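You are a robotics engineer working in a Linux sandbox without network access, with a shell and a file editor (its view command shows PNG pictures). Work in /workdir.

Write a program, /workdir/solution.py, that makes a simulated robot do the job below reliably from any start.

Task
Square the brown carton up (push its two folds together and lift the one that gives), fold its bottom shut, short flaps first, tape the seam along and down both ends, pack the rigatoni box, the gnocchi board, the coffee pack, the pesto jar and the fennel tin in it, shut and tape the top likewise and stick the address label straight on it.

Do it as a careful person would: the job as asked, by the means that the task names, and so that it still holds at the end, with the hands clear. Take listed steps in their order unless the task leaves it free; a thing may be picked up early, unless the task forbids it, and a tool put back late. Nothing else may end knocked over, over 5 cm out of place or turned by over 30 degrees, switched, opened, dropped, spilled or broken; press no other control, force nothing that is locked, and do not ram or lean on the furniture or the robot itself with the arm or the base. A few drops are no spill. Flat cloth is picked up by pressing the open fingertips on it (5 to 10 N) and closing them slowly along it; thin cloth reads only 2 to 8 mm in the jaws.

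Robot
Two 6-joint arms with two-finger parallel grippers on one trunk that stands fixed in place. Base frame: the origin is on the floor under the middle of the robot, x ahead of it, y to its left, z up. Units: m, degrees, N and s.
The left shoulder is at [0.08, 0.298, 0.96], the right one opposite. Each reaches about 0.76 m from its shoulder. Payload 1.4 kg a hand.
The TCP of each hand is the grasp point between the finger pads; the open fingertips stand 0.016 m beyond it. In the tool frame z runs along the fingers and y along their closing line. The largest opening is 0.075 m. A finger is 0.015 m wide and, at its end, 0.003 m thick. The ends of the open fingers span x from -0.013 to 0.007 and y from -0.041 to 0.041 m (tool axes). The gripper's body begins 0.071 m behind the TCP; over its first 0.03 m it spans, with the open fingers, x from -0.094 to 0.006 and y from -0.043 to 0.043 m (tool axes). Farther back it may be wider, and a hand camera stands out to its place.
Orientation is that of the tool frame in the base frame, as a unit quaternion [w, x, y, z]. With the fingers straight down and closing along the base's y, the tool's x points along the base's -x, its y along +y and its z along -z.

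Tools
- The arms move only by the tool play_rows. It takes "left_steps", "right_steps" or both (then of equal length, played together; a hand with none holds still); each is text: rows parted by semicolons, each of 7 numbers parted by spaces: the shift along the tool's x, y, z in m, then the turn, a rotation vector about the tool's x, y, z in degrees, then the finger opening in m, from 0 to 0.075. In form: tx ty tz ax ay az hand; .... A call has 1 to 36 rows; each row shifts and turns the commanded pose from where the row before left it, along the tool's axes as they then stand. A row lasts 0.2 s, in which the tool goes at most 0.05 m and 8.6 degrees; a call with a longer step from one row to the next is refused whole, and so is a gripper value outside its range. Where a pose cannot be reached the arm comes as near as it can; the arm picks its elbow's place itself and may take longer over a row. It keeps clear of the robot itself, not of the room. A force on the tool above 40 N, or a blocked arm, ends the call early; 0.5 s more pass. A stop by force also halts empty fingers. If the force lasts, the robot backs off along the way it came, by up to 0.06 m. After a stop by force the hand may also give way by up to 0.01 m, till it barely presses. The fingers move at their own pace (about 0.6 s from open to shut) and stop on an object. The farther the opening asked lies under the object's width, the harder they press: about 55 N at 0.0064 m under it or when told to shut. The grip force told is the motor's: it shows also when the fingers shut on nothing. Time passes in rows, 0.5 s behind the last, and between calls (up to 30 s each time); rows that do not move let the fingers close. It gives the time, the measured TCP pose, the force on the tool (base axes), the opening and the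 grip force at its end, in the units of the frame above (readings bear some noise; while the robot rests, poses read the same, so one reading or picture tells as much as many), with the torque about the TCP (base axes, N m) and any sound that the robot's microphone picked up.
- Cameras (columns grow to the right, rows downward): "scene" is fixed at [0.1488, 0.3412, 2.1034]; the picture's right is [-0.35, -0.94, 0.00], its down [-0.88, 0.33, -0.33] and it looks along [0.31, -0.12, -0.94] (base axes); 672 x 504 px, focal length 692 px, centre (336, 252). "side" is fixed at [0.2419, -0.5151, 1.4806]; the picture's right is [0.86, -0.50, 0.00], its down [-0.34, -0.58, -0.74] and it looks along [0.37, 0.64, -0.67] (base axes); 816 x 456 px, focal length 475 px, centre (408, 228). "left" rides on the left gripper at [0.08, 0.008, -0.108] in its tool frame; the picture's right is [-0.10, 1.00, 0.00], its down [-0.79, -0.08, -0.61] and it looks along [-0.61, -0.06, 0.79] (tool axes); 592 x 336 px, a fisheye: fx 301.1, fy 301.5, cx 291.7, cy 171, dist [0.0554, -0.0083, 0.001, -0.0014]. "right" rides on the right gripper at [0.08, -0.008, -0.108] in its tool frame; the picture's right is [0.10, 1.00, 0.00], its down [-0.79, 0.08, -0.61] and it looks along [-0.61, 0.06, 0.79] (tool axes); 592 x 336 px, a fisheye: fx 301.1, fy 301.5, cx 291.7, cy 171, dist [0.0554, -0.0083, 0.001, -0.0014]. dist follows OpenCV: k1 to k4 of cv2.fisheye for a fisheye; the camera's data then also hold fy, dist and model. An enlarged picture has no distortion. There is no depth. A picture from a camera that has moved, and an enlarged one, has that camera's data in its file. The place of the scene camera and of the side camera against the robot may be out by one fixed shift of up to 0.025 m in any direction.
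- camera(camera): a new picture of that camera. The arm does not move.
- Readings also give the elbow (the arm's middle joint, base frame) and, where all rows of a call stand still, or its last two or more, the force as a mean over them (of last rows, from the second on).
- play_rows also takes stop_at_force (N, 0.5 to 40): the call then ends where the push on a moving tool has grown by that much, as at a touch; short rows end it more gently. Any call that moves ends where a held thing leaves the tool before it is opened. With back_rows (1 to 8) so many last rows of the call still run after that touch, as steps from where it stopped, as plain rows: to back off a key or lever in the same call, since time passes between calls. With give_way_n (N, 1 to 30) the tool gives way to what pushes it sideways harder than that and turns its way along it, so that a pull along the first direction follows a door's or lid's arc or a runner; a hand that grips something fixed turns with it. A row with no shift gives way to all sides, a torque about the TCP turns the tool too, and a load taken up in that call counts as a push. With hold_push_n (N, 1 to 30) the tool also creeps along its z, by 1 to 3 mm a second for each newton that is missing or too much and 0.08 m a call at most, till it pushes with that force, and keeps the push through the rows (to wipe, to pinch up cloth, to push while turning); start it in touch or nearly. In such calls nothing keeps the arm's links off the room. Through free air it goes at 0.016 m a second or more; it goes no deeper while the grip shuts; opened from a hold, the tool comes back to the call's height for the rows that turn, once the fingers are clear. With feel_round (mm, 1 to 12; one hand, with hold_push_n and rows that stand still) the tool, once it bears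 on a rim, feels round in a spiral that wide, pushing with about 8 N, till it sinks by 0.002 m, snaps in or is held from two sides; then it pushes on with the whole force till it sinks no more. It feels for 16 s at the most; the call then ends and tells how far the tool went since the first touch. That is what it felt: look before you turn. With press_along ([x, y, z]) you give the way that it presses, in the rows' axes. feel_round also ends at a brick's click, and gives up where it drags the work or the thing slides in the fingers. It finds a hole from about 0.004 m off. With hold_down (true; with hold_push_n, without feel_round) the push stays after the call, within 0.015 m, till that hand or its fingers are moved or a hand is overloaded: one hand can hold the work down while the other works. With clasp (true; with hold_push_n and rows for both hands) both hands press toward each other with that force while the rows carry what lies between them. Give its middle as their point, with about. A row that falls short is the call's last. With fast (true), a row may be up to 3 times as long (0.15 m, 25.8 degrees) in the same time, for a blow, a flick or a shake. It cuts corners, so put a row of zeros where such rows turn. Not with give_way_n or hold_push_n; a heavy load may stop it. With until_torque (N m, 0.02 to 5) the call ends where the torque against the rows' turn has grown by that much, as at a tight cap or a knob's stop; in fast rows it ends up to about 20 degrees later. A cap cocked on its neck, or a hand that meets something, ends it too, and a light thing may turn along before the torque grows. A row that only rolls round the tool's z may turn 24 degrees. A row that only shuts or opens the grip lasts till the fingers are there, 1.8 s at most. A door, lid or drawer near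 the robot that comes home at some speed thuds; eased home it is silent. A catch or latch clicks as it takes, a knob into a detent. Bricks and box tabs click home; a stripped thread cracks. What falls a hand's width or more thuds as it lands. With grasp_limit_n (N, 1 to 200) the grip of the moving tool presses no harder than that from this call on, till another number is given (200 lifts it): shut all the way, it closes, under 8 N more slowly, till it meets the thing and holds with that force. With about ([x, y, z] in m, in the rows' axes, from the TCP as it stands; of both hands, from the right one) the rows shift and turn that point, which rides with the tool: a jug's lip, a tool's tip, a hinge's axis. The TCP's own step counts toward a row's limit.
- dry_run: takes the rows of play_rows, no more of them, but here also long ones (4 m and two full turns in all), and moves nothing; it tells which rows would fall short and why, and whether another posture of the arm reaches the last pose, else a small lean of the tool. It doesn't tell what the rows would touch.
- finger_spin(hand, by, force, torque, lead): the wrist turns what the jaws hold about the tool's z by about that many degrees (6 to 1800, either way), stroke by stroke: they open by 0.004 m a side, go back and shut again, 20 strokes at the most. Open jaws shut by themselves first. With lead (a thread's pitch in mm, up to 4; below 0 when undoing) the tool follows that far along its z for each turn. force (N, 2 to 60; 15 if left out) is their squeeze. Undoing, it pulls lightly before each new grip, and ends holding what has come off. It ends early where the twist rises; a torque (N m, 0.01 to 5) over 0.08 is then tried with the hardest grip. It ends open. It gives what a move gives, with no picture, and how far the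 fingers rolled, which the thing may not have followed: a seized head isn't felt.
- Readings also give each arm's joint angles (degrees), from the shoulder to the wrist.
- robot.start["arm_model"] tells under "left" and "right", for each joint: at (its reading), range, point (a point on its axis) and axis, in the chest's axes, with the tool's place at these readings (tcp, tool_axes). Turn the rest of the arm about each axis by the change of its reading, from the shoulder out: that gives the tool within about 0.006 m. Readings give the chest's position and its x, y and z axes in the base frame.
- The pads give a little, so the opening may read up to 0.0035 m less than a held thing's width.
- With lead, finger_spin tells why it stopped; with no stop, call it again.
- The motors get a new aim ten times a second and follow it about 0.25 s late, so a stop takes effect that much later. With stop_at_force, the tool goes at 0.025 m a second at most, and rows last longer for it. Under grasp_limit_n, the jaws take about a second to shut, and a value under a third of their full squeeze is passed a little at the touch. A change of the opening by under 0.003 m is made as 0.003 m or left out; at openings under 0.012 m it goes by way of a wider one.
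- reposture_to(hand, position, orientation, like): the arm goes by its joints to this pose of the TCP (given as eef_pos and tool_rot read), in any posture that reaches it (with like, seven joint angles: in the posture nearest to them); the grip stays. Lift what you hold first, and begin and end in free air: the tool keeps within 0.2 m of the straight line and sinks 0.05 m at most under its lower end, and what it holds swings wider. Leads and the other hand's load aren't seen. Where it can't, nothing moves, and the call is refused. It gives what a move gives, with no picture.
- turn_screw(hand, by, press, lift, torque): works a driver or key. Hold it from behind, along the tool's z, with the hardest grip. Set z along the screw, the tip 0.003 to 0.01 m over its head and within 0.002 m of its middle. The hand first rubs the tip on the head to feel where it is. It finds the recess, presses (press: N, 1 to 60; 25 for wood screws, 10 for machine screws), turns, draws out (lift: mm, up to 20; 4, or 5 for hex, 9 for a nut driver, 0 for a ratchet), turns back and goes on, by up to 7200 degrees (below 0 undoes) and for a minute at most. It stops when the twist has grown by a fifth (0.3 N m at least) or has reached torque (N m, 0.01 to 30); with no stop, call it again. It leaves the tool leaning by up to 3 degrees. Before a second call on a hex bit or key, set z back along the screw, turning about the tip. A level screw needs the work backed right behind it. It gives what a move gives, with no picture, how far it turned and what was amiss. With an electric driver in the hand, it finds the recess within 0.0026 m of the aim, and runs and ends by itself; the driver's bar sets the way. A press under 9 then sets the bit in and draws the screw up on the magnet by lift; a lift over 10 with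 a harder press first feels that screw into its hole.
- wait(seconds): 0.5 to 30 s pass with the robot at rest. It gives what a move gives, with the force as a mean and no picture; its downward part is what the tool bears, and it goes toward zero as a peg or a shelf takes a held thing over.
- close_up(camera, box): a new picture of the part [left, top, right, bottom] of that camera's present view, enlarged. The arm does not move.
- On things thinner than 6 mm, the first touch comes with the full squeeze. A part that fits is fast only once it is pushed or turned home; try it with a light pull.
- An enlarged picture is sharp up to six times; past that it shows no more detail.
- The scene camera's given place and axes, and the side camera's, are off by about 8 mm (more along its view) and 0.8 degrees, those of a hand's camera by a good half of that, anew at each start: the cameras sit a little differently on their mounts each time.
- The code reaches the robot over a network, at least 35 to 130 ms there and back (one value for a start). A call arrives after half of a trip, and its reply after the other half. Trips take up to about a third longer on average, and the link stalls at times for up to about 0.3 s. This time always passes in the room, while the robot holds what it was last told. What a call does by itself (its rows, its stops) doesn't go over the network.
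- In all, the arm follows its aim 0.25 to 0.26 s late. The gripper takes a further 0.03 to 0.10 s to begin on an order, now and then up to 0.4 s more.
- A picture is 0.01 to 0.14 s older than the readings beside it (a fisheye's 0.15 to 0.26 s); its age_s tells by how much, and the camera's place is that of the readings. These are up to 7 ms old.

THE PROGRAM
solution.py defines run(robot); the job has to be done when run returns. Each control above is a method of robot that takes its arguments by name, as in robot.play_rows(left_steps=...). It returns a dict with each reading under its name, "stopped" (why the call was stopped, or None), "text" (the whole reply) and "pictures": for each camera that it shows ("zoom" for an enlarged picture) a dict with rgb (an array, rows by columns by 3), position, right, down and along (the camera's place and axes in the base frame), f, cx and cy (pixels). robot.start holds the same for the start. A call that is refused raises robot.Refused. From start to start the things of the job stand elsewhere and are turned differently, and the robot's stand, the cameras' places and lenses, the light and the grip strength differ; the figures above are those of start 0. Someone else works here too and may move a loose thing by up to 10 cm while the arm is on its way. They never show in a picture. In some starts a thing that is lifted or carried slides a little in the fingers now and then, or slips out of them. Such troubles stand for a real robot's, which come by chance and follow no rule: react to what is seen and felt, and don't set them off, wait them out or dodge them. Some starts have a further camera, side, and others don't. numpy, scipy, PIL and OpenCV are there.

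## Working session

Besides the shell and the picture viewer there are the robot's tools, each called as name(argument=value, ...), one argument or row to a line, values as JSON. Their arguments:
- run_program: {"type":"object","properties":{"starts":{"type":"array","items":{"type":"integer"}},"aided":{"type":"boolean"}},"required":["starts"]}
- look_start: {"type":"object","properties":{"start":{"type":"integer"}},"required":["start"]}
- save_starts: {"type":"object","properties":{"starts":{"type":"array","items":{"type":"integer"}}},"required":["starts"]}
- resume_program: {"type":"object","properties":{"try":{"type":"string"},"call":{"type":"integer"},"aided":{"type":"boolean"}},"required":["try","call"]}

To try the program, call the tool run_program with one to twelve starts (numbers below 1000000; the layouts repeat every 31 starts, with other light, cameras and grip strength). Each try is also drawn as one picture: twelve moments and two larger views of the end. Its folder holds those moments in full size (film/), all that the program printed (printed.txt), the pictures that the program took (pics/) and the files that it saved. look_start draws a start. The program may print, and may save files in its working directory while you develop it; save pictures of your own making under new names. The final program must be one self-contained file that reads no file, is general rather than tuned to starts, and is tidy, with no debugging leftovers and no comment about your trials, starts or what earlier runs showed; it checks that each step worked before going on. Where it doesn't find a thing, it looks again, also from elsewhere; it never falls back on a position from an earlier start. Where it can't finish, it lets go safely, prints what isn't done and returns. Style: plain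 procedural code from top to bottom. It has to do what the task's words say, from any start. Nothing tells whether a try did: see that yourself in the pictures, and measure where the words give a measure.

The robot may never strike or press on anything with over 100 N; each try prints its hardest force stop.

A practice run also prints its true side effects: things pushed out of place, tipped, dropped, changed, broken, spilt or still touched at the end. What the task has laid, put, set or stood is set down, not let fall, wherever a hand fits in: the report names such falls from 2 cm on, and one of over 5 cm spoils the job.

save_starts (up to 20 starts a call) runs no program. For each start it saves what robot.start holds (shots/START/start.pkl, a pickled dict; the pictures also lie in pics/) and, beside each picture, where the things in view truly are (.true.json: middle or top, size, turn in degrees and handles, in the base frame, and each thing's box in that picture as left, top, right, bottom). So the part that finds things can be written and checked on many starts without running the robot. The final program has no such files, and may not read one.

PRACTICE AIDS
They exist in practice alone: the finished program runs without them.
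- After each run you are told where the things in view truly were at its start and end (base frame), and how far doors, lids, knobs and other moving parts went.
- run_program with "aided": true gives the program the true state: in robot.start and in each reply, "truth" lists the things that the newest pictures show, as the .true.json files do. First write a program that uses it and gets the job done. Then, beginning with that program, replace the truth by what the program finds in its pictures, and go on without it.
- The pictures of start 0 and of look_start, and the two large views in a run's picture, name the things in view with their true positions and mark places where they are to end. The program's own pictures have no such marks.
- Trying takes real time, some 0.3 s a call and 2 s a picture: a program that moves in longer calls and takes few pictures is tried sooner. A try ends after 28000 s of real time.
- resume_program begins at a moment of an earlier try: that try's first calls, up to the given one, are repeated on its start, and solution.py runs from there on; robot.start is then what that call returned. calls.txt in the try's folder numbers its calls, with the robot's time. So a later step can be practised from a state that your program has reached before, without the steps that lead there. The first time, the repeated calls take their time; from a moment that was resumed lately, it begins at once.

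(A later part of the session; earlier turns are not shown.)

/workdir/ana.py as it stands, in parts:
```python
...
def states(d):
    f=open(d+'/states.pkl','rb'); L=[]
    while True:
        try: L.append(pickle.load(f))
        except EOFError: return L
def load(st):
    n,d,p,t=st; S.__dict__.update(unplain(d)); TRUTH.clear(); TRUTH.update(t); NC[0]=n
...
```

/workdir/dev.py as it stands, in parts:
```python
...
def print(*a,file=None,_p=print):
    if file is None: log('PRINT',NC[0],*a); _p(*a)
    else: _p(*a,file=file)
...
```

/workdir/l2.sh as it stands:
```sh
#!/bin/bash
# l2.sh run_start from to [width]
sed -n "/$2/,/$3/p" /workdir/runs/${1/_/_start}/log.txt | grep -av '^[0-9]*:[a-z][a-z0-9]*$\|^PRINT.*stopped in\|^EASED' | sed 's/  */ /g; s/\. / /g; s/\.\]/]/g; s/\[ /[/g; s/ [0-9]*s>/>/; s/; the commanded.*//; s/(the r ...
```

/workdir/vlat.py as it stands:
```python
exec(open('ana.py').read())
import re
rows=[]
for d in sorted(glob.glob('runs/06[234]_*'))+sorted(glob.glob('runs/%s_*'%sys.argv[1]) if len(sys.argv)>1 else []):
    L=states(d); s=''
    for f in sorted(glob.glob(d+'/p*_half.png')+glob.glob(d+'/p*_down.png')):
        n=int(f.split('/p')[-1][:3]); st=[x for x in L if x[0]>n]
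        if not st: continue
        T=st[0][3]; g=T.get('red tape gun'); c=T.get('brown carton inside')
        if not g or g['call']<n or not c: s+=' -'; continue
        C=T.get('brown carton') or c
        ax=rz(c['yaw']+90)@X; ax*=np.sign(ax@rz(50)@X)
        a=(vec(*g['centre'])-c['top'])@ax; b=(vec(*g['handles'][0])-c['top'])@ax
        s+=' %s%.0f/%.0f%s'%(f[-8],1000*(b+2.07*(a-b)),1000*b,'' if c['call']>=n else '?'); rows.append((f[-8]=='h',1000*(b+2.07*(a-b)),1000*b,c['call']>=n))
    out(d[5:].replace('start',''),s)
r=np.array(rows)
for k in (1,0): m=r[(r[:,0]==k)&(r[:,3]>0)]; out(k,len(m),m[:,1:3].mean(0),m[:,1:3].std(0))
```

```bash
cd /workdir && for f in runs/05[5-9]_*/log.txt runs/06[0-4]_*/log.txt; do n=$(grep -a "MUTE" $f | wc -l); [ $n -gt 0 ] && echo $f $n $(grep -a "^edge" $f | paste -sd'|' | cut -c1-200); done; export OMP_NUM_THREADS=1 OPENBLAS_NUM_THREADS=1; python3 vlat.py 2>&1 | tail -40
```

```text
runs/064_start89/log.txt 3 edge 13 MUTE|edge 19 MUTE|edge 22 MUTE
062_33  h3/-0 d1/0 h1/-3 d2/0
062_49  h6/4 d4/1 h4/1 d6/5
062_50 
062_51  h4/4 d7/2 h6/2 d7/2
062_52  h5/5 d6/10 h6/7 d9/9
062_54  h-0/-2 d-0/-4 h5/-5 d4/-2
062_55 
062_56  h6/2 d3/-1 h3/1 d2/0
062_57  h12/-4 d7/-8
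062_58  h98/24 d131/44 h1/-1 d2/2 h4/1 d10/4
062_60  h-1/-2 d2/0 h-1/-6 d6/2
062_61  h8/6 d6/4
063_62  h4/4 d1/5 h2/1 d-1/-1
063_63  h9/4 d8/3 h4/-1 d1/-5
063_65 
063_66  h2/0 d3/4 h3/-0 d2/4
063_67  h3/4 d4/4 h6/3 d5/2
063_68  h5/2 d11/20 h22/-2 d17/-0 h4/-1 d7/5
063_69  h-7/-11 d-3/-0 h-8/-13 d-1/-1 h-9/-13 d-3/-2 h-7/-13 d-2/-9 h8/-17 d13/-8
063_70  h-1/-5 d4/-4 h2/-5 d8/-1
063_71  h6/1 d4/2 h3/-0 d6/2
063_72 
063_73  h6/4 d6/5 h5/5 d7/1
063_74  h4/0 d6/-0 h7/-1 d5/2
064_65  h5/3 d6/3 h4/4 d6/-1
064_72  h-1/-5 d-1/-6 h6/2 d7/3
064_75  h4/3 d3/1
064_76  h2/-0 d4/3 h4/2 d3/3
064_77  h-0/-0 d-0/-1 h1/-0 d3/0
064_79  h4/0 d1/-4 h2/-2 d-0/-5
064_81  h9/6 d22/35 h9/5 d11/9
064_84  h9/5 d5/3 h6/2 d7/7
064_86  h4/4 d-0/1
064_89 
064_90  h0/-0 d0/-2 h3/-0 d-0/0
064_92  h5/5 d10/9 h3/-0 d-2/-2
1 63 [5.056 0.16 ] [12.67   5.755]
0 63 [6.438 2.52 ] [16.499  8.168]
```

```bash
cd /workdir && cat build.py g2.py; echo ----; cat dev.py; echo ----; cat x.py | head -120; ./l2.sh 064_89 '<turn0' END 2500
```

```text
import sys,base64,zlib,pickle,os,glob
# usage: build.py exp.py [run_start markname|call]...
parts=open('parts.txt').read().split()
s=''.join(open(f).read() for f in parts)+open('dev.py').read()
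R={}
for run,at in zip(sys.argv[2::2],sys.argv[3::2]):
    d=glob.glob('runs/%03d_*'%int(run.split('_')[0]))
    d=[x for x in d if '_' not in run or x.endswith('start'+run.split('_')[1])][0]
    if at.isdigit():
        f=open(d+'/states.pkl','rb'); st=None
        while True:
            try: x=pickle.load(f)
            except EOFError: break
            if x[0]<=int(at): st=x
        b=pickle.dumps(st)
    else: b=open(d+'/mark_%s.pkl'%at,'rb').read()
    n=pickle.loads(b)[0]; t=[float(l.split()[1]) for l in open(d+'/calls.txt') if l.split() and l.split()[0]==str(n)]
    R[t[0] if t else 0]=base64.b64encode(zlib.compress(b)).decode(); print('resume',d,'at call',n,t)
s+='RESUME=%r\n'%R
s+=open('x.py').read()+open(sys.argv[1]).read()
compile(s,'solution.py','exec'); open('solution.py','w').write(s)
VARIANTS=[(0,103,0),(6,103,0),(-6,103,0),(0,94,0),(0,112,0),(0,103,-0.012)]
def main(robot):
    restore(robot)
    L=pickle.loads(base64.b64decode(BOX)); box=Box(*L)
    hold_flaps(box)
    play({"right": swing_path("right", gun_way(box, -END - 0.02, TOP + 0.03, 90))}, step=0.03, swing=6)
    low=-0.056; newtons=10
    for k,(yaw,slope,aside) in enumerate(VARIANTS):
        def way(along,up,push=0):
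            w=gun_way(box,along,up,slope,push); R=rz(yaw)@w.R
            return w._replace(p=contact('right',w)+aside*box.F@X-R@S.roller,R=R)
        S.heard=''
        play({"right": [way(-END - 0.02, low)]}, step=0.015)
        play({"right": [way(-END, low, push) for push in (0, newtons)],
              "left": [S.cmd["left"], across_seam(box, 0.003, 0.045, 20, newtons - 4)]}, step=0.008, rest=1)
        S.into = box.F @ Y
        for up in np.linspace(low + 0.008, -0.014, 3):
            guide("right", [way(roller_along(box), up, newtons)], step=0.008)
        shot('z%d'%k,'side',contact('right'),0.08); shot('s%d'%k,'scene',contact('right'),0.06); log(k,yaw,slope,aside,'%.0f'%(1000*(roller_along(box)+END)),S.heard)
        if 'rip' in S.heard: break
        play({"right": [way(-END + off, -0.014) for off in (0, -0.02)], "left": [across_seam(box, 0.003, 0.045, 20)]}, step=0.012)
----

import time, pickle, base64, zlib, traceback
from PIL import Image
np.set_printoptions(precision=3, suppress=True, linewidth=200)
NC=[0]; TRUTH={}; WARNED={}; PEEK=[()]; NP=[0]; PICS0={}
def log(*a):
    with open('log.txt','a') as f: print(*a,file=f)
def print(*a,file=None,_p=print):
    if file is None: log('PRINT',NC[0],*a); _p(*a)
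    else: _p(*a,file=file)
def force(hand): return vec(*S.last.get(hand+'_mean force', S.last[hand+'_ft_force']))
_call=call
def call(tool,**args):
    t=time.time()
    r=_call(tool,**args); NC[0]+=1
    with open('trace.txt','a') as f:
        s='%d %s t=%s real=%.1f '%(NC[0],tool,S.last['time_s'],time.time()-t)+str({k:v for k,v in args.items() if not k.endswith('_steps')})
        for h in SIDE:
            if h+'_steps' in args:
                p,R=pose(h); s+='\n    %s cmd %s err %s rot %s ff %s F %s w %.4f q %s'%(h[0],contact(h,S.cmd[h]).round(3),((contact(h)-contact(h,S.cmd[h]))*1000).round(0),turn_of(R@S.cmd[h][1].T).round(0),S.cmd[h].push.round(0),force(h).round(0),width(h),S.last[h+'_joint angles'])
        extra=[l for l in r['text'].split('\n') if l and not l.startswith(('left_','right_','chest','time_s','right joints allow','left joints allow','stops so far','head pan'))]
        if tool not in('camera','close_up') and (extra or r['stopped']):
            s+='\n    !! %s %s'%(r['stopped'],extra)
            if r['stopped'] or any(not e.startswith('heard: rip') for e in extra): log('!!',NC[0],(r['stopped'] or ' | '.join(extra))[:110])
        print(s,file=f)
    if 'truth' in r: TRUTH.update({t['name']:dict(t,call=NC[0]) for t in r['truth']})
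    return r
def plain(v):
    if isinstance(v,tuple) and type(v).__name__=='Good': return ('GD',[(d,k) for d in('GOODS','TOPPLED') for k,x in globals()[d].items() if x is v][0])
    if isinstance(v,tuple) and hasattr(v,'_fields'): return ('NT',type(v).__name__,tuple(v))
    if isinstance(v,dict): return {k:(np.zeros(x.shape[:2]+(0,),np.uint8) if k in('rgb','red') else plain(x)) for k,x in v.items()}
    return v
def unplain(v):
    if isinstance(v,tuple) and len(v)==2 and isinstance(v[0],str) and v[0]=='GD': return globals()[v[1][0]][v[1][1]]
    if isinstance(v,tuple) and len(v)==3 and isinstance(v[0],str) and v[0]=='NT': return globals()[v[1]](*v[2])
    if isinstance(v,dict): return {k:unplain(x) for k,x in v.items()}
    return v
def snapshot():
    if not PICS0: PICS0.update(plain(S.robot.start['pictures']))
    return NC[0],{k:plain(v) for k,v in S.__dict__.items() if k not in('robot','last')},PICS0,TRUTH
_play=play
def play(*a,**k):
    try: _play(*a,**k)
    except Stopped:
        peek('STOP',1); raise
    with open('states.pkl','ab') as f: pickle.dump(snapshot(),f)
def save(pic,name):
    Image.fromarray(np.ascontiguousarray(pic['rgb'])).save(name+'.png')
    pickle.dump({k:v for k,v in pic.items() if k!='rgb'},open(name+'.pkl','wb'))
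def shot(name,cam,P=None,half=0.2):
    snapshot(); cam=cam if cam in PICS0 else 'scene'; full=PICS0[cam]
    if P is None or cam in SIDE: p=call('camera',camera=cam)['pictures'][cam]
    else:
        H,W=full['rgb'].shape[:2]; u,v=np.clip(project(full,P),20,(W-20,H-20)); r=half*full['f']/np.linalg.norm(P-full['position'])
        p=call('close_up',camera=cam,box=[int(max(0,u-r)),int(max(0,v-r*H/W)),int(min(W,u+r)),int(min(H,v+r*H/W))])['pictures']['zoom']
    save(p,name); return p
def mark(name):
    pickle.dump(snapshot(),open('mark_%s.pkl'%name,'wb')); log('<%s %d %.0fs>'%(name,NC[0],S.last['time_s']))
def restore(robot):
    n,d,p,t=pickle.loads(zlib.decompress(base64.b64decode(RESUME[min(RESUME,key=lambda t:abs(t-robot.start.get('time_s',0)))])))
    NC[0]=n; S.heard=""; S.firmer=0; S.shapes=dict(GOODS); S.gun_taken=False; S.carried=None; S.__dict__.update(unplain(d)); PICS0.update(p); TRUTH.update(t); S.robot=robot
    S.last=robot.start; S.gun_home=getattr(S,'gun_home',S.gun)
    if 'left_eef_pos' not in S.last: call('wait',seconds=0.5)
def truly(name):
    t=TRUTH.get(name); return t and t['call']>NC[0]-3 and Find(gauge(t['centre']),t['yaw']+bearing(S.gauge[0]@X),t['tilt'])
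def versus(name,at,odd=0):
    t=truly(name)
    if odd and at.score>1.42 and (not t or np.linalg.norm((at.p-t.p)[:2])<0.008): return ''
    return '%s %.2f'%(name[:3],at.score)+(' e%s %.0f'%(((at.p-t.p)[:2]*1000).round(0),wrap(2*(at.yaw-t.yaw))/2) if t else '')
def inspect(box,tag):
    shot(tag+'_l','left'); shot(tag+'_r','right'); shot(tag+'_s','scene',box.c,0.18)
def angles():
    return ' '.join('%s=%.0f'%(''.join(w[0] for w in n.split()[2:]),t['now']) for n,t in sorted(TRUTH.items()) if 'now' in t and t['call']>NC[0]-4 and (abs(t['now'])>1.5) and not n.endswith(('left wall','back wall')))
_eased=eased
def eased(hand,p,R,spare=3.0):
    p1,R1=_eased(hand,p,R,spare); d=np.linalg.norm(turn_of(R1@R.T)); e=np.linalg.norm(p1+R1@S.point[hand]-p-R@S.point[hand])*1000
    if d+e>8 and d+e>WARNED.get((hand,NC[0]),(0,))[0]: WARNED[hand,NC[0]]=(d+e,'%s %s %s %.0fdeg %.0fmm'%([f.name for f in traceback.extract_stack() if f.name not in('play','command','eased','travel','swing_path','guide','<genexpr>','<dictcomp>')][-1],p.round(2),solve_arm(hand,p,R)[0].round(0),d,e))
    return p1,R1
def peek(n,always=0,c=None,half=0.36):
    NP[0]+=1
    if always or PEEK[0] is None or n in PEEK[0]:
        shot('p%03d_%s'%(NC[0],n),'side',getattr(S,'focus',vec(0.42,-0.07,0.86)) if c is None else c,half); log('%d:%s'%(NC[0],n),*([angles()] if always else []))
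def gauge(p):
    G,a,b=S.gauge; return b+G@(vec(*p)-a)
_study_carton=study_carton
def study_carton():
    snapshot(); TRUTH.update({t['name']:dict(t,call=0) for t in S.robot.start.get('truth',[])})
    box=_study_carton(); S.gauge=(np.eye(3),ZERO,ZERO)
    if 'brown carton' in TRUTH:
        c=TRUTH['brown carton']; F=rz(c['yaw']+90); S.gauge=(rz(heading(box.F))@F.T,vec(*c['centre'][:2],0)-0.085*F@Y,middle_of(box)*vec(1,1,0))
    log('cal',(S.gauge[2]-S.gauge[1])*1000,'%.1f'%bearing(S.gauge[0]@X),[S.errors[h][:6].round(1) for h in SIDE]); return box
_carton_pictures=carton_pictures; KEPT=[None]
def carton_pictures(box):
    KEPT[0]=_carton_pictures(box); return KEPT[0]
def packed(pic): return dict({k:v for k,v in pic.items() if k not in('raw','red')},rgb=cv2.imencode('.png',np.clip(np.where(pic['rgb']>0,np.maximum(pic['rgb'],2),0),0,255).astype(np.uint8))[1])
_locate=locate
def locate(*guesses):
    box=guesses[0]; s=''; tm=None; r=None
    try: r=_locate(*guesses)
    finally: pickle.dump(([packed(p) for p in KEPT[0]],[tuple(b) for b in guesses],dict(TRUTH),S.gauge,NC[0]),open('loc_%03d.pkl'%NC[0],'wb'))
    m=middle_of(r.box); S.focus=m; k=[all(np.all(a==b) for a,b in zip(g[2:],r.box[2:])) and is_lying(g)==is_lying(r.box) for g in guesses].index(True)
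    s='%.0f,%.0f/%.0f'%(*m[:2]*100,heading(r.box.F))+(' g%d'%k if k else '')+' s%.2f'%r.support
    if np.linalg.norm((r.box.c-box.c)[:2])>0.012: s+=' off %s'%((r.box.c-box.c)[:2]*1000).round(0)
    if abs(r.shape[0]-90)>6: s+=' a%.0f'%r.shape[0]
    if 0<r.box.upper[1]<90: s+=' %s'%r.shape[1:3].round(0)
    new={k:t for k,t in TRUTH.items() if t['call']>NC[0]-4}
    for p,q in (('brown carton','brown carton back wall'),('brown carton left wall','brown carton right wall')):
        if p in new and q in new: tm=gauge((vec(*new[p]['centre'])+new[q]['centre'])/2)
    if tm is not None and np.linalg.norm((m-tm)[:2])>0.004: s+=' ERR %s'%((m-tm)*1000).round(0)
    a=[w for w in angles().split() if not any(lo<=float(w.split('=')[1])<=hi for lo,hi in ((-4,4),(50,55),(85,93)))]
    log('L%d'%NC[0],s,*a); return r
EASY=dict(unclasp=26,clasp=26,take_good=27,stow=27)
def report():
    W={}
    for k,v in WARNED.items(): W[k[0],v[1].split()[0]]=max(W.get((k[0],v[1].split()[0]),(0,)),(v[0],k[1],v[1]))
    for k,v in W.items():
        if k[1]!='watch' and v[0]>EASY.get(k[1],14): log('EASED',k[0],*v[1:])
    WARNED.clear()
whole=run
def run(robot):
    try: main(robot)
    except (Stopped,Unfinished) as e: log('FAIL',type(e).__name__,str(e)[:60],[f.name for f in traceback.extract_tb(e.__traceback__)][2:5])
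    except Exception: log(traceback.format_exc()[-700:])
    report(); log('END',NC[0],S.last['time_s'])
----
<turn0 146>|gun 1.42 1.14 9|gun 1.22 1.48 2|handle 1.32 [1 -4] -1.0 16.0|edge 13 MUTE|edge 19 MUTE|edge 22 MUTE|PRINT 179 the tape does not take on the wall|!! 184 row 17 (right): the held thing left the tool|185:STOP bbf=53 fbf=53 lbf=88 rbf=88|gun 1.39 1.32 14|back [159 113] 127.0|gun 1.40 1.29 15|gun 0.42 0.55 133|gun 0.39 0.56 136|gun 0.57 1.08 40|gun 1.62 0.55 23|gun 1.19 1.35 5|handle 1.05 [15 6] 1.0 0.0|PRINT 204 the tape gun moved|gun 1.40 1.31 14|back [157 111] 128.0|gun 1.40 1.29 13|gun 0.42 0.59 142|gun 0.43 0.34 41|gun 0.54 1.03 41|gun 1.62 0.56 20|gun 1.21 1.34 8|handle 1.02 [16 6] 1.0 0.0|!! 223 right hand out of reach, approached as far as the arm can: row 5 (row 5: the arm is stretched; short by|224:STOP bbf=53 lbf=88 rbf=88 rw=90|PRINT 224 out of reach|gun 1.40 1.30 14|back [157 111] 128.0|gun 1.39 1.30 13|gun 0.41 0.56 135|gun 0.43 0.54 145|gun 0.51 1.04 40|gun 1.61 0.56 19|gun 1.18 1.40 6|handle 1.00 [20 7] 1.0 0.0|!! 245 right hand out of reach, approached as far as the arm can: row 3 (row 3: the arm is stretched; short by|246:STOP bbf=53 lbf=88 rbf=88 rw=90|PRINT 246 out of reach|gun 1.39 1.30 15|back [157 113] 128.0|PRINT 253 Not done: the tape gun does not lie as it lay.|L257 40,-11/49 g1 s0.72 off [-19 9] [51 54]|L268 42,-12/51 s0.78 [52 53]|<turn0 268>|gun 1.40 1.29 15|gun 0.43 0.55 138|gun 0.40 0.58 132|gun 0.58 1.09 40|gun 1.62 0.55 19|gun 1.15 1.31 6|handle 1.02 [16 6] 1.0 0.0|!! 282 right hand out of reach, approached as far as the arm can: row 4 (row 4: the arm is stretched; short by|283:STOP bbf=52 lbf=87 rw=90|PRINT 283 out of reach|gun 1.39 1.30 14|back [159 113] 127.0|gun 1.39 1.31 15|gun 0.43 0.46 53|gun 0.41 0.53 143|gun 0.68 0.66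 52|gun 1.61 0.36 41|gun 1.12 1.40 6|handle 1.02 [16 12] 2.0 0.0|PRINT 305 the tape gun moved|gun 1.40 1.30 14|back [157 112] 128.0|gun 1.40 1.30 13|gun 0.41 0.52 140|gun 0.42 0.53 137|gun 0.56 1.04 40|gun 1.62 0.56 19|gun 1.19 1.32 7|handle 1.01 [17 6] 1.0 0.0|PRINT 323 the tape gun moved|gun 1.39 1.31 14|back [159 114] 127.0|gun 1.40 1.30 15|gun 0.43 0.53 141|gun 0.42 0.32 38|gun 0.57 1.06 40|gun 1.62 0.56 19|gun 1.24 1.36 7|handle 0.99 [15 7] 2.0 0.0|!! 342 right hand out of reach, approached as far as the arm can: row 3 (row 3: the arm is stretched; short by|343:STOP bbf=52 fbf=52 rbf=88 rtf=2 rw=90|PRINT 343 out of reach|gun 1.40 1.31 13|back [158 114] 127.0|PRINT 350 Not done: the tape gun does not lie as it lay.|L359 49,-7/-268 g1 s0.77 off [66 53] [52 53]|!! 362 left hand out of reach, a
```

```bash
cd /workdir && sed -n 404,530p job.py; grep -n "def heading" -A3 see.py; grep -n "def find_hub" -A28 see.py; ls runs/064_start89 | head -50
```

```text
def clasping(middle, yaw, pitches, half, newtons=0.0):
    """Both hands, with shut fingers against the short walls. The pitch is one for both, or one for each."""
    F = rz(yaw)
    return {h: tip(middle + F @ vec(0, s * half, 0), F @ ry(-pitch) @ rx(-s * 30) @ DOWN, 0, -s * newtons * F @ Y)
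            for (h, s), pitch in zip(SIDE.items(), np.broadcast_to(pitches, 2))}


def easy_pitches(places, half, liked=35):
    """The pitch for each hand that suits it best at all these places, which are a middle and a yaw each."""
    return [cheapest([(0.05 * abs(pitch - liked), pitch) for pitch in range(10, 61, 10)],
                     lambda pitch: strain([{h: clasping(p, yaw, pitch, half)[h]} for p, yaw in places], loose_blocks()))[1] for h in SIDE]


def over_clasp(point, yaw):
    return clasping(point + 0.1 * Z, yaw, easy_pitches([(point + 0.1 * Z, yaw)], 0.17), 0.17)


def clasp(point, yaw, pitches, newtons):
    travel(over_clasp(point, yaw))
    play(both([clasping(point, yaw, pitches, 0.145)]))
    play(both([clasping(point, yaw, pitches, 0.124), clasping(point, yaw, pitches, 0.124, newtons)]), step=0.007, rest=2)


def unclasp(point, yaw, pitches):
    play(both([clasping(point, yaw, pitches, 0.124), clasping(point, yaw, pitches, 0.15)]), step=0.012)
    play(both([over_clasp(point, yaw)]))


def shift_carton(box, goal):
    """Takes the carton between both hands to another place and turns it. Once it is packed, it slides there."""
    a, b = (middle_of(at) + 0.015 * Z for at in (box, goal))
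    yaws, (newtons, lift) = (heading(box.F), heading(goal.F)), (11, 0) if S.packed else (7, 0.015)
    pitches = easy_pitches(list(zip((a, b), yaws)), 0.14)
    clasp(a, yaws[0], pitches, newtons)
    play(both([clasping(a + t * (b - a) + lift * Z, ramp(t, [0, 1], yaws), pitches, 0.124, newtons) for t in np.linspace(0, 1, 8)]),
         step=0.012, swing=5)
    play(both([clasping(b - 0.002 * Z, yaws[1], pitches, 0.124, newtons)]), step=0.006, rest=1)
    peek('shifted')
    unclasp(b, yaws[1], pitches)


def holding(box):
    place = middle_of(box) + 0.015 * Z, heading(box.F)
    return [clasping(*place, easy_pitches([place], 0.14), 0.14)]


def bring_carton(box, goal):
    """Shifts the carton till it is seen at the goal."""
    for _ in range(3):
        if np.linalg.norm(box.c - goal.c) < 0.02 and abs(heading(box.F) - heading(goal.F)) < 5:
            break
        box = locate(*[goal] if tried(shift_carton, box, goal) else [box, goal]).box
    return box


Hold = namedtuple("Hold", "across up pitches")
OPEN_HOLD = Hold(0, 0.03 - WALL / 2, (62, 55, 30, 3, 3))
RIM_HOLD, WALL_HOLD = Hold(0, -0.01, (45, 40, 20, 0, 17)), Hold(-0.055, -0.066, (45, 40, 20, 0, 17))


def tipping(box, hold):
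    return [clasping(on(box, hold.across, 0, hold.up), heading(box.F), hold.pitches[0], 0.14)]


def tip_over(box, goal, hold):
    """Lifts the carton by its short walls at the hold, so that it swings a quarter forward, and sets it down."""
    a, b = (on(at, hold.across, 0, hold.up) for at in (box, goal))
    yaws, last = (heading(box.F), heading(goal.F)), hold.pitches[-1]
    clasp(a, yaws[0], hold.pitches[0], 7)
    peek('clasp')
    high = max(a[2], b[2]) + 0.058
    path = zip((0, 0.6, 1, 1), (min(high, a[2] + 0.06), high, high - 0.012, high - 0.023), hold.pitches[1:])
    play(both([clasping(vec(*(a + t * (b - a))[:2], z), ramp(t, [0, 1], yaws), pitch, 0.124, 7) for t, z, pitch in path]),
         step=0.015, swing=5, rest=2)
    peek('hang')
    play(both([clasping(b, yaws[1], last, 0.124, 7)]), step=0.008, rest=2)
    unclasp(b, yaws[1], last)


def lying_spot(lower, hold):
    return free_spot(lying((0.44, -0.07), 0, lower=lower), lambda at: tipping(at, hold))


def tipping_spot():
    return free_spot(standing((0.45, -0.08), 0, SHUT), lambda at: tipping(at, WALL_HOLD) + holding(at))


def stand_up(box, goal, hold):
    """Stands the lying carton on its far end and gives what is seen of it then."""
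    if strain(tipping(box, hold), loose_blocks()) > 4:
        box = bring_carton(box, lying_spot(box.lower, hold))
    tried(tip_over, box, goal, hold)
    sheared = [goal._replace(angle=angle) for angle in (68, 112) if box.lower == OPEN]
    return locate(goal, lying(on(goal, 0.03, 0, 0), heading(goal.F), lower=box.lower), box, *sheared)


def stand_on_flaps(box):
    """Stands the squared carton on its top flaps, with its bottom up. If it has sheared, the hands square it again."""
    goal = free_spot(standing((0.42, -0.04), 0), folding, (0, -10, 10), inset=0.12)
    for _ in range(3):
        _, box, (angle, *_) = stand_up(box, goal, OPEN_HOLD)
        box = box._replace(angle=90)
        if not is_lying(box):
            if abs(angle - 90) > 12:
                tried(shift_carton, box, goal)
                box = locate(goal, box).box
            return box
    raise Unfinished("the carton does not stand")


def turn_upright(box):
    """Turns the carton onto its taped bottom, a quarter turn at a time."""
    for _ in range(5):
        if is_lying(box):
            box = stand_up(box, packing_spot(), RIM_HOLD).box
        else:
            if strain(tipping(box, WALL_HOLD), loose_blocks()) > 4:
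                box = bring_carton(box, tipping_spot())
            goal = lying_spot(SHUT, RIM_HOLD)
            tried(tip_over, box, Box(on(goal, 0, 0, -WALL), goal.F @ ry(180)), WALL_HOLD)
            box = locate(goal, standing(on(goal, 0, 0, -0.02), heading(goal.F), lower=SHUT), box).box
        if box.lower == SHUT and not is_lying(box):
            return bring_carton(box, packing_spot())
    raise Unfinished("the carton does not get onto its bottom")

15:def heading(F):
16-    return bearing(F @ Y) - 90
17-
18-
394:def find_hub(pic, near, half):
395-    """The red disc in the middle of the tape gun's roll."""
396-    rough = match(pic, vec(near[0], near[1], TABLE + 0.052), half, 0.003, (0.074,), RED, None)
397-    return match(pic, rough.p, 0.006, 0.001, (0.074,), RED, None)
398-
399-
400-def find_handle(pic, hub):
401-    """The tape gun's red handle; its yaw points toward the roll."""
402-    rough = match(pic, hub, 0.15, 0.003, (0.132, 0.024), RED, range(0, 180, 6), 0.035,
403-                  lambda P: np.abs(np.linalg.norm(P - hub, axis=-1) - 0.13) < 0.015)
404-    found = match(pic, rough.p, 0.012, 0.001, (0.132, 0.024), RED, rough.yaw + np.arange(-6, 7), 0.035)
405-    return found._replace(yaw=wrap(found.yaw + 180 * ((hub - found.p) @ rz(found.yaw) @ X < 0)))
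406-
407-
408-def find_label(pic, near, half, level):
409-    """The white label; its yaw is that of its length, away from the right shoulder."""
410-    rough = match(pic, vec(near[0], near[1], level), half, 0.003, LABEL, pale, range(0, 180, 6))
411-    found = match(pic, rough.p, 0.008, 0.0008, LABEL, pale, rough.yaw + np.arange(-6, 7))
412-    outward = bearing(found.p - vec(0.06, -0.3, 0))
413-    return found._replace(yaw=outward + wrap(2 * (found.yaw - outward)) / 2)
calls.txt
film
film.png
loc_071.pkl
loc_083.pkl
loc_095.pkl
loc_135.pkl
loc_146.pkl
loc_257.pkl
loc_268.pkl
loc_359.pkl
loc_386.pkl
loc_397.pkl
loc_496.pkl
loc_507.pkl
loc_606.pkl
loc_617.pkl
loc_632.pkl
loc_722.pkl
loc_733.pkl
loc_827.pkl
loc_921.pkl
log.txt
mark_s0.pkl
mark_s1.pkl
mark_s2.pkl
mark_s3.pkl
mark_turn0.pkl
p087_hang.pkl
p087_hang.png
p184_STOP.pkl
p184_STOP.png
p223_STOP.pkl
p223_STOP.png
p245_STOP.pkl
p245_STOP.png
p282_STOP.pkl
p282_STOP.png
p342_STOP.pkl
p342_STOP.png
p362_STOP.pkl
p362_STOP.png
p366_STOP.pkl
p366_STOP.png
p368_STOP.pkl
p368_STOP.png
p370_STOP.pkl
p370_STOP.png
p374_STOP.pkl
p374_STOP.png
```

```bash
cd /workdir && cat kin.py; cat dry.py dry2.py | head -150
```

```text
from collections import namedtuple
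from contextlib import suppress

import cv2
import numpy as np
from scipy.spatial.transform import Rotation as Rot

TABLE = 0.74
SIDE = {"left": 1.0, "right": -1.0}
LIMITS = np.array([[-148, 173], [-88, 118], [2, 175], [-88, 88], [2, 178], [-118, 118]], float)
DOWN = np.diag([-1.0, 1.0, -1.0])
WRIST_TO_TCP = np.array([0.044, 0.0, 0.1664])
X, Y, Z = np.eye(3)


def vec(*a):
    return np.array(a, float)


def unit(v):
    v = np.asarray(v, float)
    return v / (np.linalg.norm(v) + 1e-12)


def rx(a):
    c, s = np.cos(np.radians(a)), np.sin(np.radians(a))
    return np.array([[1, 0, 0], [0, c, -s], [0, s, c]])


def ry(a):
    c, s = np.cos(np.radians(a)), np.sin(np.radians(a))
    return np.array([[c, 0, s], [0, 1, 0], [-s, 0, c]])


def rz(a):
    c, s = np.cos(np.radians(a)), np.sin(np.radians(a))
    return np.array([[c, -s, 0], [s, c, 0], [0, 0, 1]])


def turn(v):
    return Rot.from_rotvec(np.radians(v)).as_matrix()


def turn_of(R):
    return np.degrees(Rot.from_matrix(R).as_rotvec())


def wrap(a):
    return (a + 180.0) % 360.0 - 180.0


def sin(a):
    return np.sin(np.radians(a))


def cos(a):
    return np.cos(np.radians(a))


def ramp(a, xs, ys):
    return float(np.interp(a, xs, ys))


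def bearing(v):
    return np.degrees(np.arctan2(v[1], v[0]))


def arm_points(hand, q):
    """Shoulder, elbow, wrist pitch joint, wrist middle, TCP and tool axes for six joint angles."""
    s = SIDE[hand]
    A = rz(-s * q[0])
    shoulder = vec(0.06, 0.3 * s, 0.96) + A @ vec(0.02, 0, 0)
    elbow = shoulder + A @ ry(q[1]) @ vec(0, 0, 0.264)
    pitch = elbow + A @ ry(q[1] + q[2]) @ vec(-0.06, 0, 0.245)
    wrist = pitch + A @ ry(q[1] + q[2] + q[3]) @ vec(0, 0, 0.074)
    R = A @ ry(q[1] + q[2] + q[3] - 180) @ rx(s * (q[4] - 90)) @ DOWN @ rz(-s * q[5])
    return shoulder, elbow, pitch, wrist, wrist + R @ WRIST_TO_TCP, R


def solve_arm(hand, p, R):
    """Joint angles for a TCP pose and the smallest margin to a limit in degrees (below 0: out of reach)."""
    s = SIDE[hand]
    w = p - R @ WRIST_TO_TCP - vec(0.06, 0.3 * s, 0.96)
    az = np.degrees(np.arctan2(w[1], w[0]))
    M = rz(-az) @ R
    z = M[:, 2]
    yaw = np.degrees(np.arcsin(np.clip(z[1], -1, 1)))
    phi = wrap(np.degrees(np.arctan2(-z[0], -z[2])) + 45) - 45
    N = (ry(phi) @ rx(yaw) @ DOWN).T @ M
    roll = np.degrees(np.arctan2(N[1, 0], N[0, 0]))
    r = np.hypot(w[0], w[1]) - 0.02 + 0.074 * np.sin(np.radians(phi))
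    h = w[2] + 0.074 * np.cos(np.radians(phi))
    a, b, d = 0.264, 0.25224, np.hypot(r, h)
    c = (d * d - a * a - b * b) / (2 * a * b)
    bend = np.arccos(np.clip(c, -1, 1))
    q2 = np.degrees(np.arctan2(r, h) - np.arctan2(b * np.sin(bend), a + b * np.cos(bend)))
    q3 = np.degrees(bend) + 13.76
    q = vec(-s * az, q2, q3, phi + 180 - q2 - q3, 90 + s * yaw, -s * roll)
    margin = min((q - LIMITS[:, 0]).min(), (LIMITS[:, 1] - q).min(), (a + b - d) * 1000)
    return q, margin
# kinematic dry run: dry.py exp.py [layouts]
import sys,os,pickle,json,glob,subprocess
import numpy as np
subprocess.run(['python3','build.py',sys.argv[1]]); src=open('solution.py').read()
def things(n):
    T={}
    for x in glob.glob('/workdir/shots/%d/pics/*.true.json'%n): T.update({t['name']:t for t in json.load(open(x))['things']})
    return T
exec(open('lay.py').read().split('def corners')[0].split('\n',1)[1].replace("'shots/","'/workdir/shots/"))
D="/tmp/dry%d"%os.getpid(); os.makedirs(D); os.chdir(D)
def vec(*a): return np.array(a,float)
for n in ([int(a) for a in sys.argv[2:]] or range(31)):
    G={}; exec(src,G); rz=G['rz']; Rot=G['Rot']; S=G['S']; T=things(n)
    for f in glob.glob('*'): os.remove(f)
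    class Fake:
        Refused=KeyError
        def __init__(s):
            s.start=pickle.load(open('/workdir/shots/%d/start.pkl'%n,'rb')); s.r={k:v for k,v in s.start.items() if k not in('pictures','truth')}; s.r.update(text='heard: rip, snap',stopped=None)
        def play_rows(s,**a):
            for h in G['SIDE']:
                if h+'_steps' in a:
                    p,R=S.sent[h]; q=Rot.from_matrix(R).as_quat(); rows=a[h+'_steps'].split(';')
                    s.r[h+'_eef_pos']=list(p); s.r[h+'_tool_rot']=[q[3],*q[:3]]; s.r[h+'_grip_width']=float(rows[-1].split()[-1]) or 0.022
            s.r['time_s']=round(s.r['time_s']+0.2*len(rows)+0.6,1); return dict(s.r)
        def wait(s,seconds): s.r['time_s']+=seconds; return dict(s.r)
    c=T['brown carton']; yaw=c['yaw']+90
    flat=G['lying'](vec(*c['centre'])-0.085*rz(yaw)@G['Y'],yaw,2)
    lab=T['address label']; edge={0:.32,3:.315,5:.165,7:.21,9:.22,10:.27,14:.365,19:.18,24:.16,28:.215}.get(n,max(0.16,min(c['centre'][0]-0.17,lab['centre'][0]-0.42)))
    def study():
        G['play']({h:G['joint_path'](h,G['REST']) for h in G['SIDE']}); S.gauge=(np.eye(3),0,0)
        k=[len(G['study_postures'](h,flat)) for h in G['SIDE']] if os.environ.get('POST') else [10]
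        if min(k)<10: G['log']('postures',k)
        return flat
    def survey(b):
        S.roller=-G['GUN_GRASP'].T@G['HANDLE']; S.edge=edge; S.goods={g:G['Find'](vec(*T[g]['centre'][:2],0.74+T[g]['size'][2]),T[g]['yaw'],2) for g in G['GOODS']}
        S.label=G['Find'](vec(*lab['centre']),lab['yaw']+90,2); S.gun=G['Find'](vec(edge+0.25,min(-0.36,max(-0.51,c['centre'][1]-0.41)),0.792),10,2)
        S.bounds=vec(max(0.55,S.edge+0.38),0.44); G['widen_bounds']()
    def locate(*guesses):
        box=guesses[0]; G['watch'](box); G['log']('at','%.0f,%.0f/%.0f'%(*G['middle_of'](box)[:2]*100,G['heading'](box.F))) if np.abs(box.c-getattr(S,'was',0)).max()>0.001 else 0; S.was=box.c; S.around=[G['carton_block'](box)]; return G['Fit'](1,box,G['shape_of'](box))
    def find_gun(close): G['look_at']('right',S.gun.p+vec(-0.07,-0.012,0),0.29,(-80,100),S.around); return S.gun
    G.update(study_carton=study,survey=survey,locate=locate,find_gun=find_gun,snap=lambda *a,**k:None,peek=lambda *a,**k:None,mark=lambda *a:None,feel=lambda *a,**k:0.012,effort=lambda h:S.cmd[h].push,snapshot=lambda:0)
    G['survey_goods']=lambda b:0
    if os.path.exists('/workdir/dry2.py'): exec(open('/workdir/dry2.py').read())
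    G['run'](Fake())
    L=open('log.txt').read().split('\n'); W={}
    for l in L:
        if l.startswith('EASED'):
            w=l.split(); k=w[1][0]+':'+w[3][:8]; v=(int(w[-2][:-3]),int(w[-1][:-2])); W[k]=tuple(np.maximum(W.get(k,(0,0)),v))
    if len(sys.argv)==3: print('\n'.join(L))
    else: print(n,' '.join(l[3:].replace('  ',' ') for l in L if l.startswith('at ')),'|',' '.join('%s %d/%d'%(k,*v) for k,v in W.items() if k[2:]!='watch' and v[0]+v[1]>11),' '.join(l[5:] for l in L if l.startswith('plan') or l.startswith('room') and int(l.split()[1])>int(l.split()[2])),*[l for l in L if not l.startswith(('l ','r ','handle','sunk','left','plan','END','EASED','at ','survey','gun','END','drop','edge','far wall','  short','  long',' c','cut','again','hover','w ','in ','label','stuck','spot','room','up','on ','over','back','still','marks'))])
def find_goods(box,errands): G['go_to_rest'](); return [n for n in G['GOODS'] if n not in S.packed]
def find_label(pic,p,half,level):
    if level>0.83: return G['Find'](p,G['heading'](S.box.F)+90,2)
    return G['Find'](vec(*lab['centre']),G['wrap'](2*lab['yaw']+180)/2,2 if half!=0.01 else 0)
def find_gun(close):
    if close: G['look_at']('right',S.gun.p+vec(-0.07,-0.032,0),0.32,(-80,100),S.around)
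    return S.gun
_sv=G['survey']
def survey2(b): _sv(b); S.gun_home=S.gun
G.update(find_goods=find_goods,fit_carton=lambda p,b:G['Fit'](1,b,0),find_good=lambda pic,n,p,*a,**k:G['Find'](p,0,2),packed=lambda p:0,versus=lambda *a:'',shot=lambda *a,**k:0,
  find_label=find_label,find_handle=lambda pic,p:G['Find'](p-rz(10)@vec(.128,.024,0),10,2),find_gun=find_gun,survey=survey2,is_taped=lambda b:1,

  width=lambda h:{'take_good':0.05,'take_label':0}.get(sys._getframe(1).f_code.co_name,0.022))
_c=G['call']
def call(*a,**k): r=_c(*a,**k); S.snapped=True; return r
G['call']=call
G['pose']=lambda h:S.cmd[h][:2] if hasattr(S,'cmd') else G['read_pose'](h)
```

```bash
cd /workdir && sed -n 180,200p runs/064_start89/calls.txt | cut -c1-120; ls runs/064_start89/pics | sed -n 1,400p | awk -F_ '$1>=184 && $1<=204' | grep png | paste -sd' '; python3 - <<'E'
import pickle
f=open('runs/064_start89/states.pkl','rb')
while True:
    try: x=pickle.load(f)
    except EOFError: break
    if 186<=x[0]<=194:
        print(x[0],x[1]['gun'],x[1]['gun_home'],x[1]['edge'],x[1]['label'],x[3].get('red tape gun'))
E
```

```text
180 336.1 s wait
181 337.5 s play_rows
182 339.8 s play_rows
183 341.6 s play_rows
184 346.0 s play_rows
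185 346.1 s close_up
186 347.7 s play_rows
187 349.6 s play_rows
188 353.9 s play_rows
189 354.8 s reposture_to
190 355.6 s reposture_to
191 355.7 s camera
192 356.2 s camera
193 361.0 s play_rows
194 361.1 s camera
195 363.6 s play_rows
196 363.7 s camera
197 371.0 s play_rows
198 371.1 s camera
199 378.5 s play_rows
200 378.6 s camera

186 ('NT', 'Find', (array([ 0.47241039, -0.40561742,  0.792     ]), np.float64(11.0), 1.4834234714508057)) ('NT', 'Find', (array([ 0.4685056 , -0.40543595,  0.792     ]), np.float64(9.0), 1.3098833560943604)) 0.22000000000000014 ('NT', 'Find', (array([ 0.71938905, -0.20501095,  0.815     ]), np.float64(-25.000000000000007), 1.6351990699768066)) {'name': 'red tape gun', 'centre': [0.598, -0.26, 1.12], 'size': [0.307, 0.125, 0.058], 'yaw': 112.0, 'tilt': 96, 'foot_top_z': [0.955, 1.285], 'handles': [[0.593, -0.268, 1.214]], 'call': 183}
187 ('NT', 'Find', (array([ 0.47241039, -0.40561742,  0.792     ]), np.float64(11.0), 1.4834234714508057)) ('NT', 'Find', (array([ 0.4685056 , -0.40543595,  0.792     ]), np.float64(9.0), 1.3098833560943604)) 0.22000000000000014 ('NT', 'Find', (array([ 0.71938905, -0.20501095,  0.815     ]), np.float64(-25.000000000000007), 1.6351990699768066)) {'name': 'red tape gun', 'centre': [0.598, -0.26, 1.12], 'size': [0.307, 0.125, 0.058], 'yaw': 112.0, 'tilt': 96, 'foot_top_z': [0.955, 1.285], 'handles': [[0.593, -0.268, 1.214]], 'call': 183}
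188 ('NT', 'Find', (array([ 0.47241039, -0.40561742,  0.792     ]), np.float64(11.0), 1.4834234714508057)) ('NT', 'Find', (array([ 0.4685056 , -0.40543595,  0.792     ]), np.float64(9.0), 1.3098833560943604)) 0.22000000000000014 ('NT', 'Find', (array([ 0.71938905, -0.20501095,  0.815     ]), np.float64(-25.000000000000007), 1.6351990699768066)) {'name': 'red tape gun', 'centre': [0.598, -0.26, 1.12], 'size': [0.307, 0.125, 0.058], 'yaw': 112.0, 'tilt': 96, 'foot_top_z': [0.955, 1.285], 'handles': [[0.593, -0.268, 1.214]], 'call': 183}
193 ('NT', 'Find', (array([ 0.62749901, -0.29212938,  0.792     ]), np.float64(136.0), 1.3160550594329834)) ('NT', 'Find', (array([ 0.4685056 , -0.40543595,  0.792     ]), np.float64(9.0), 1.3098833560943604)) 0.22000000000000014 ('NT', 'Find', (array([ 0.71938905, -0.20501095,  0.815     ]), np.float64(-25.000000000000007), 1.6351990699768066)) {'name': 'red tape gun', 'centre': [0.671, -0.314, 0.769], 'size': [0.307, 0.125, 0.058], 'yaw': 136.0, 'tilt': 0, 'foot_top_z': [0.74, 0.798], 'handles': [[0.75, -0.367, 0.769]], 'call': 193}
```

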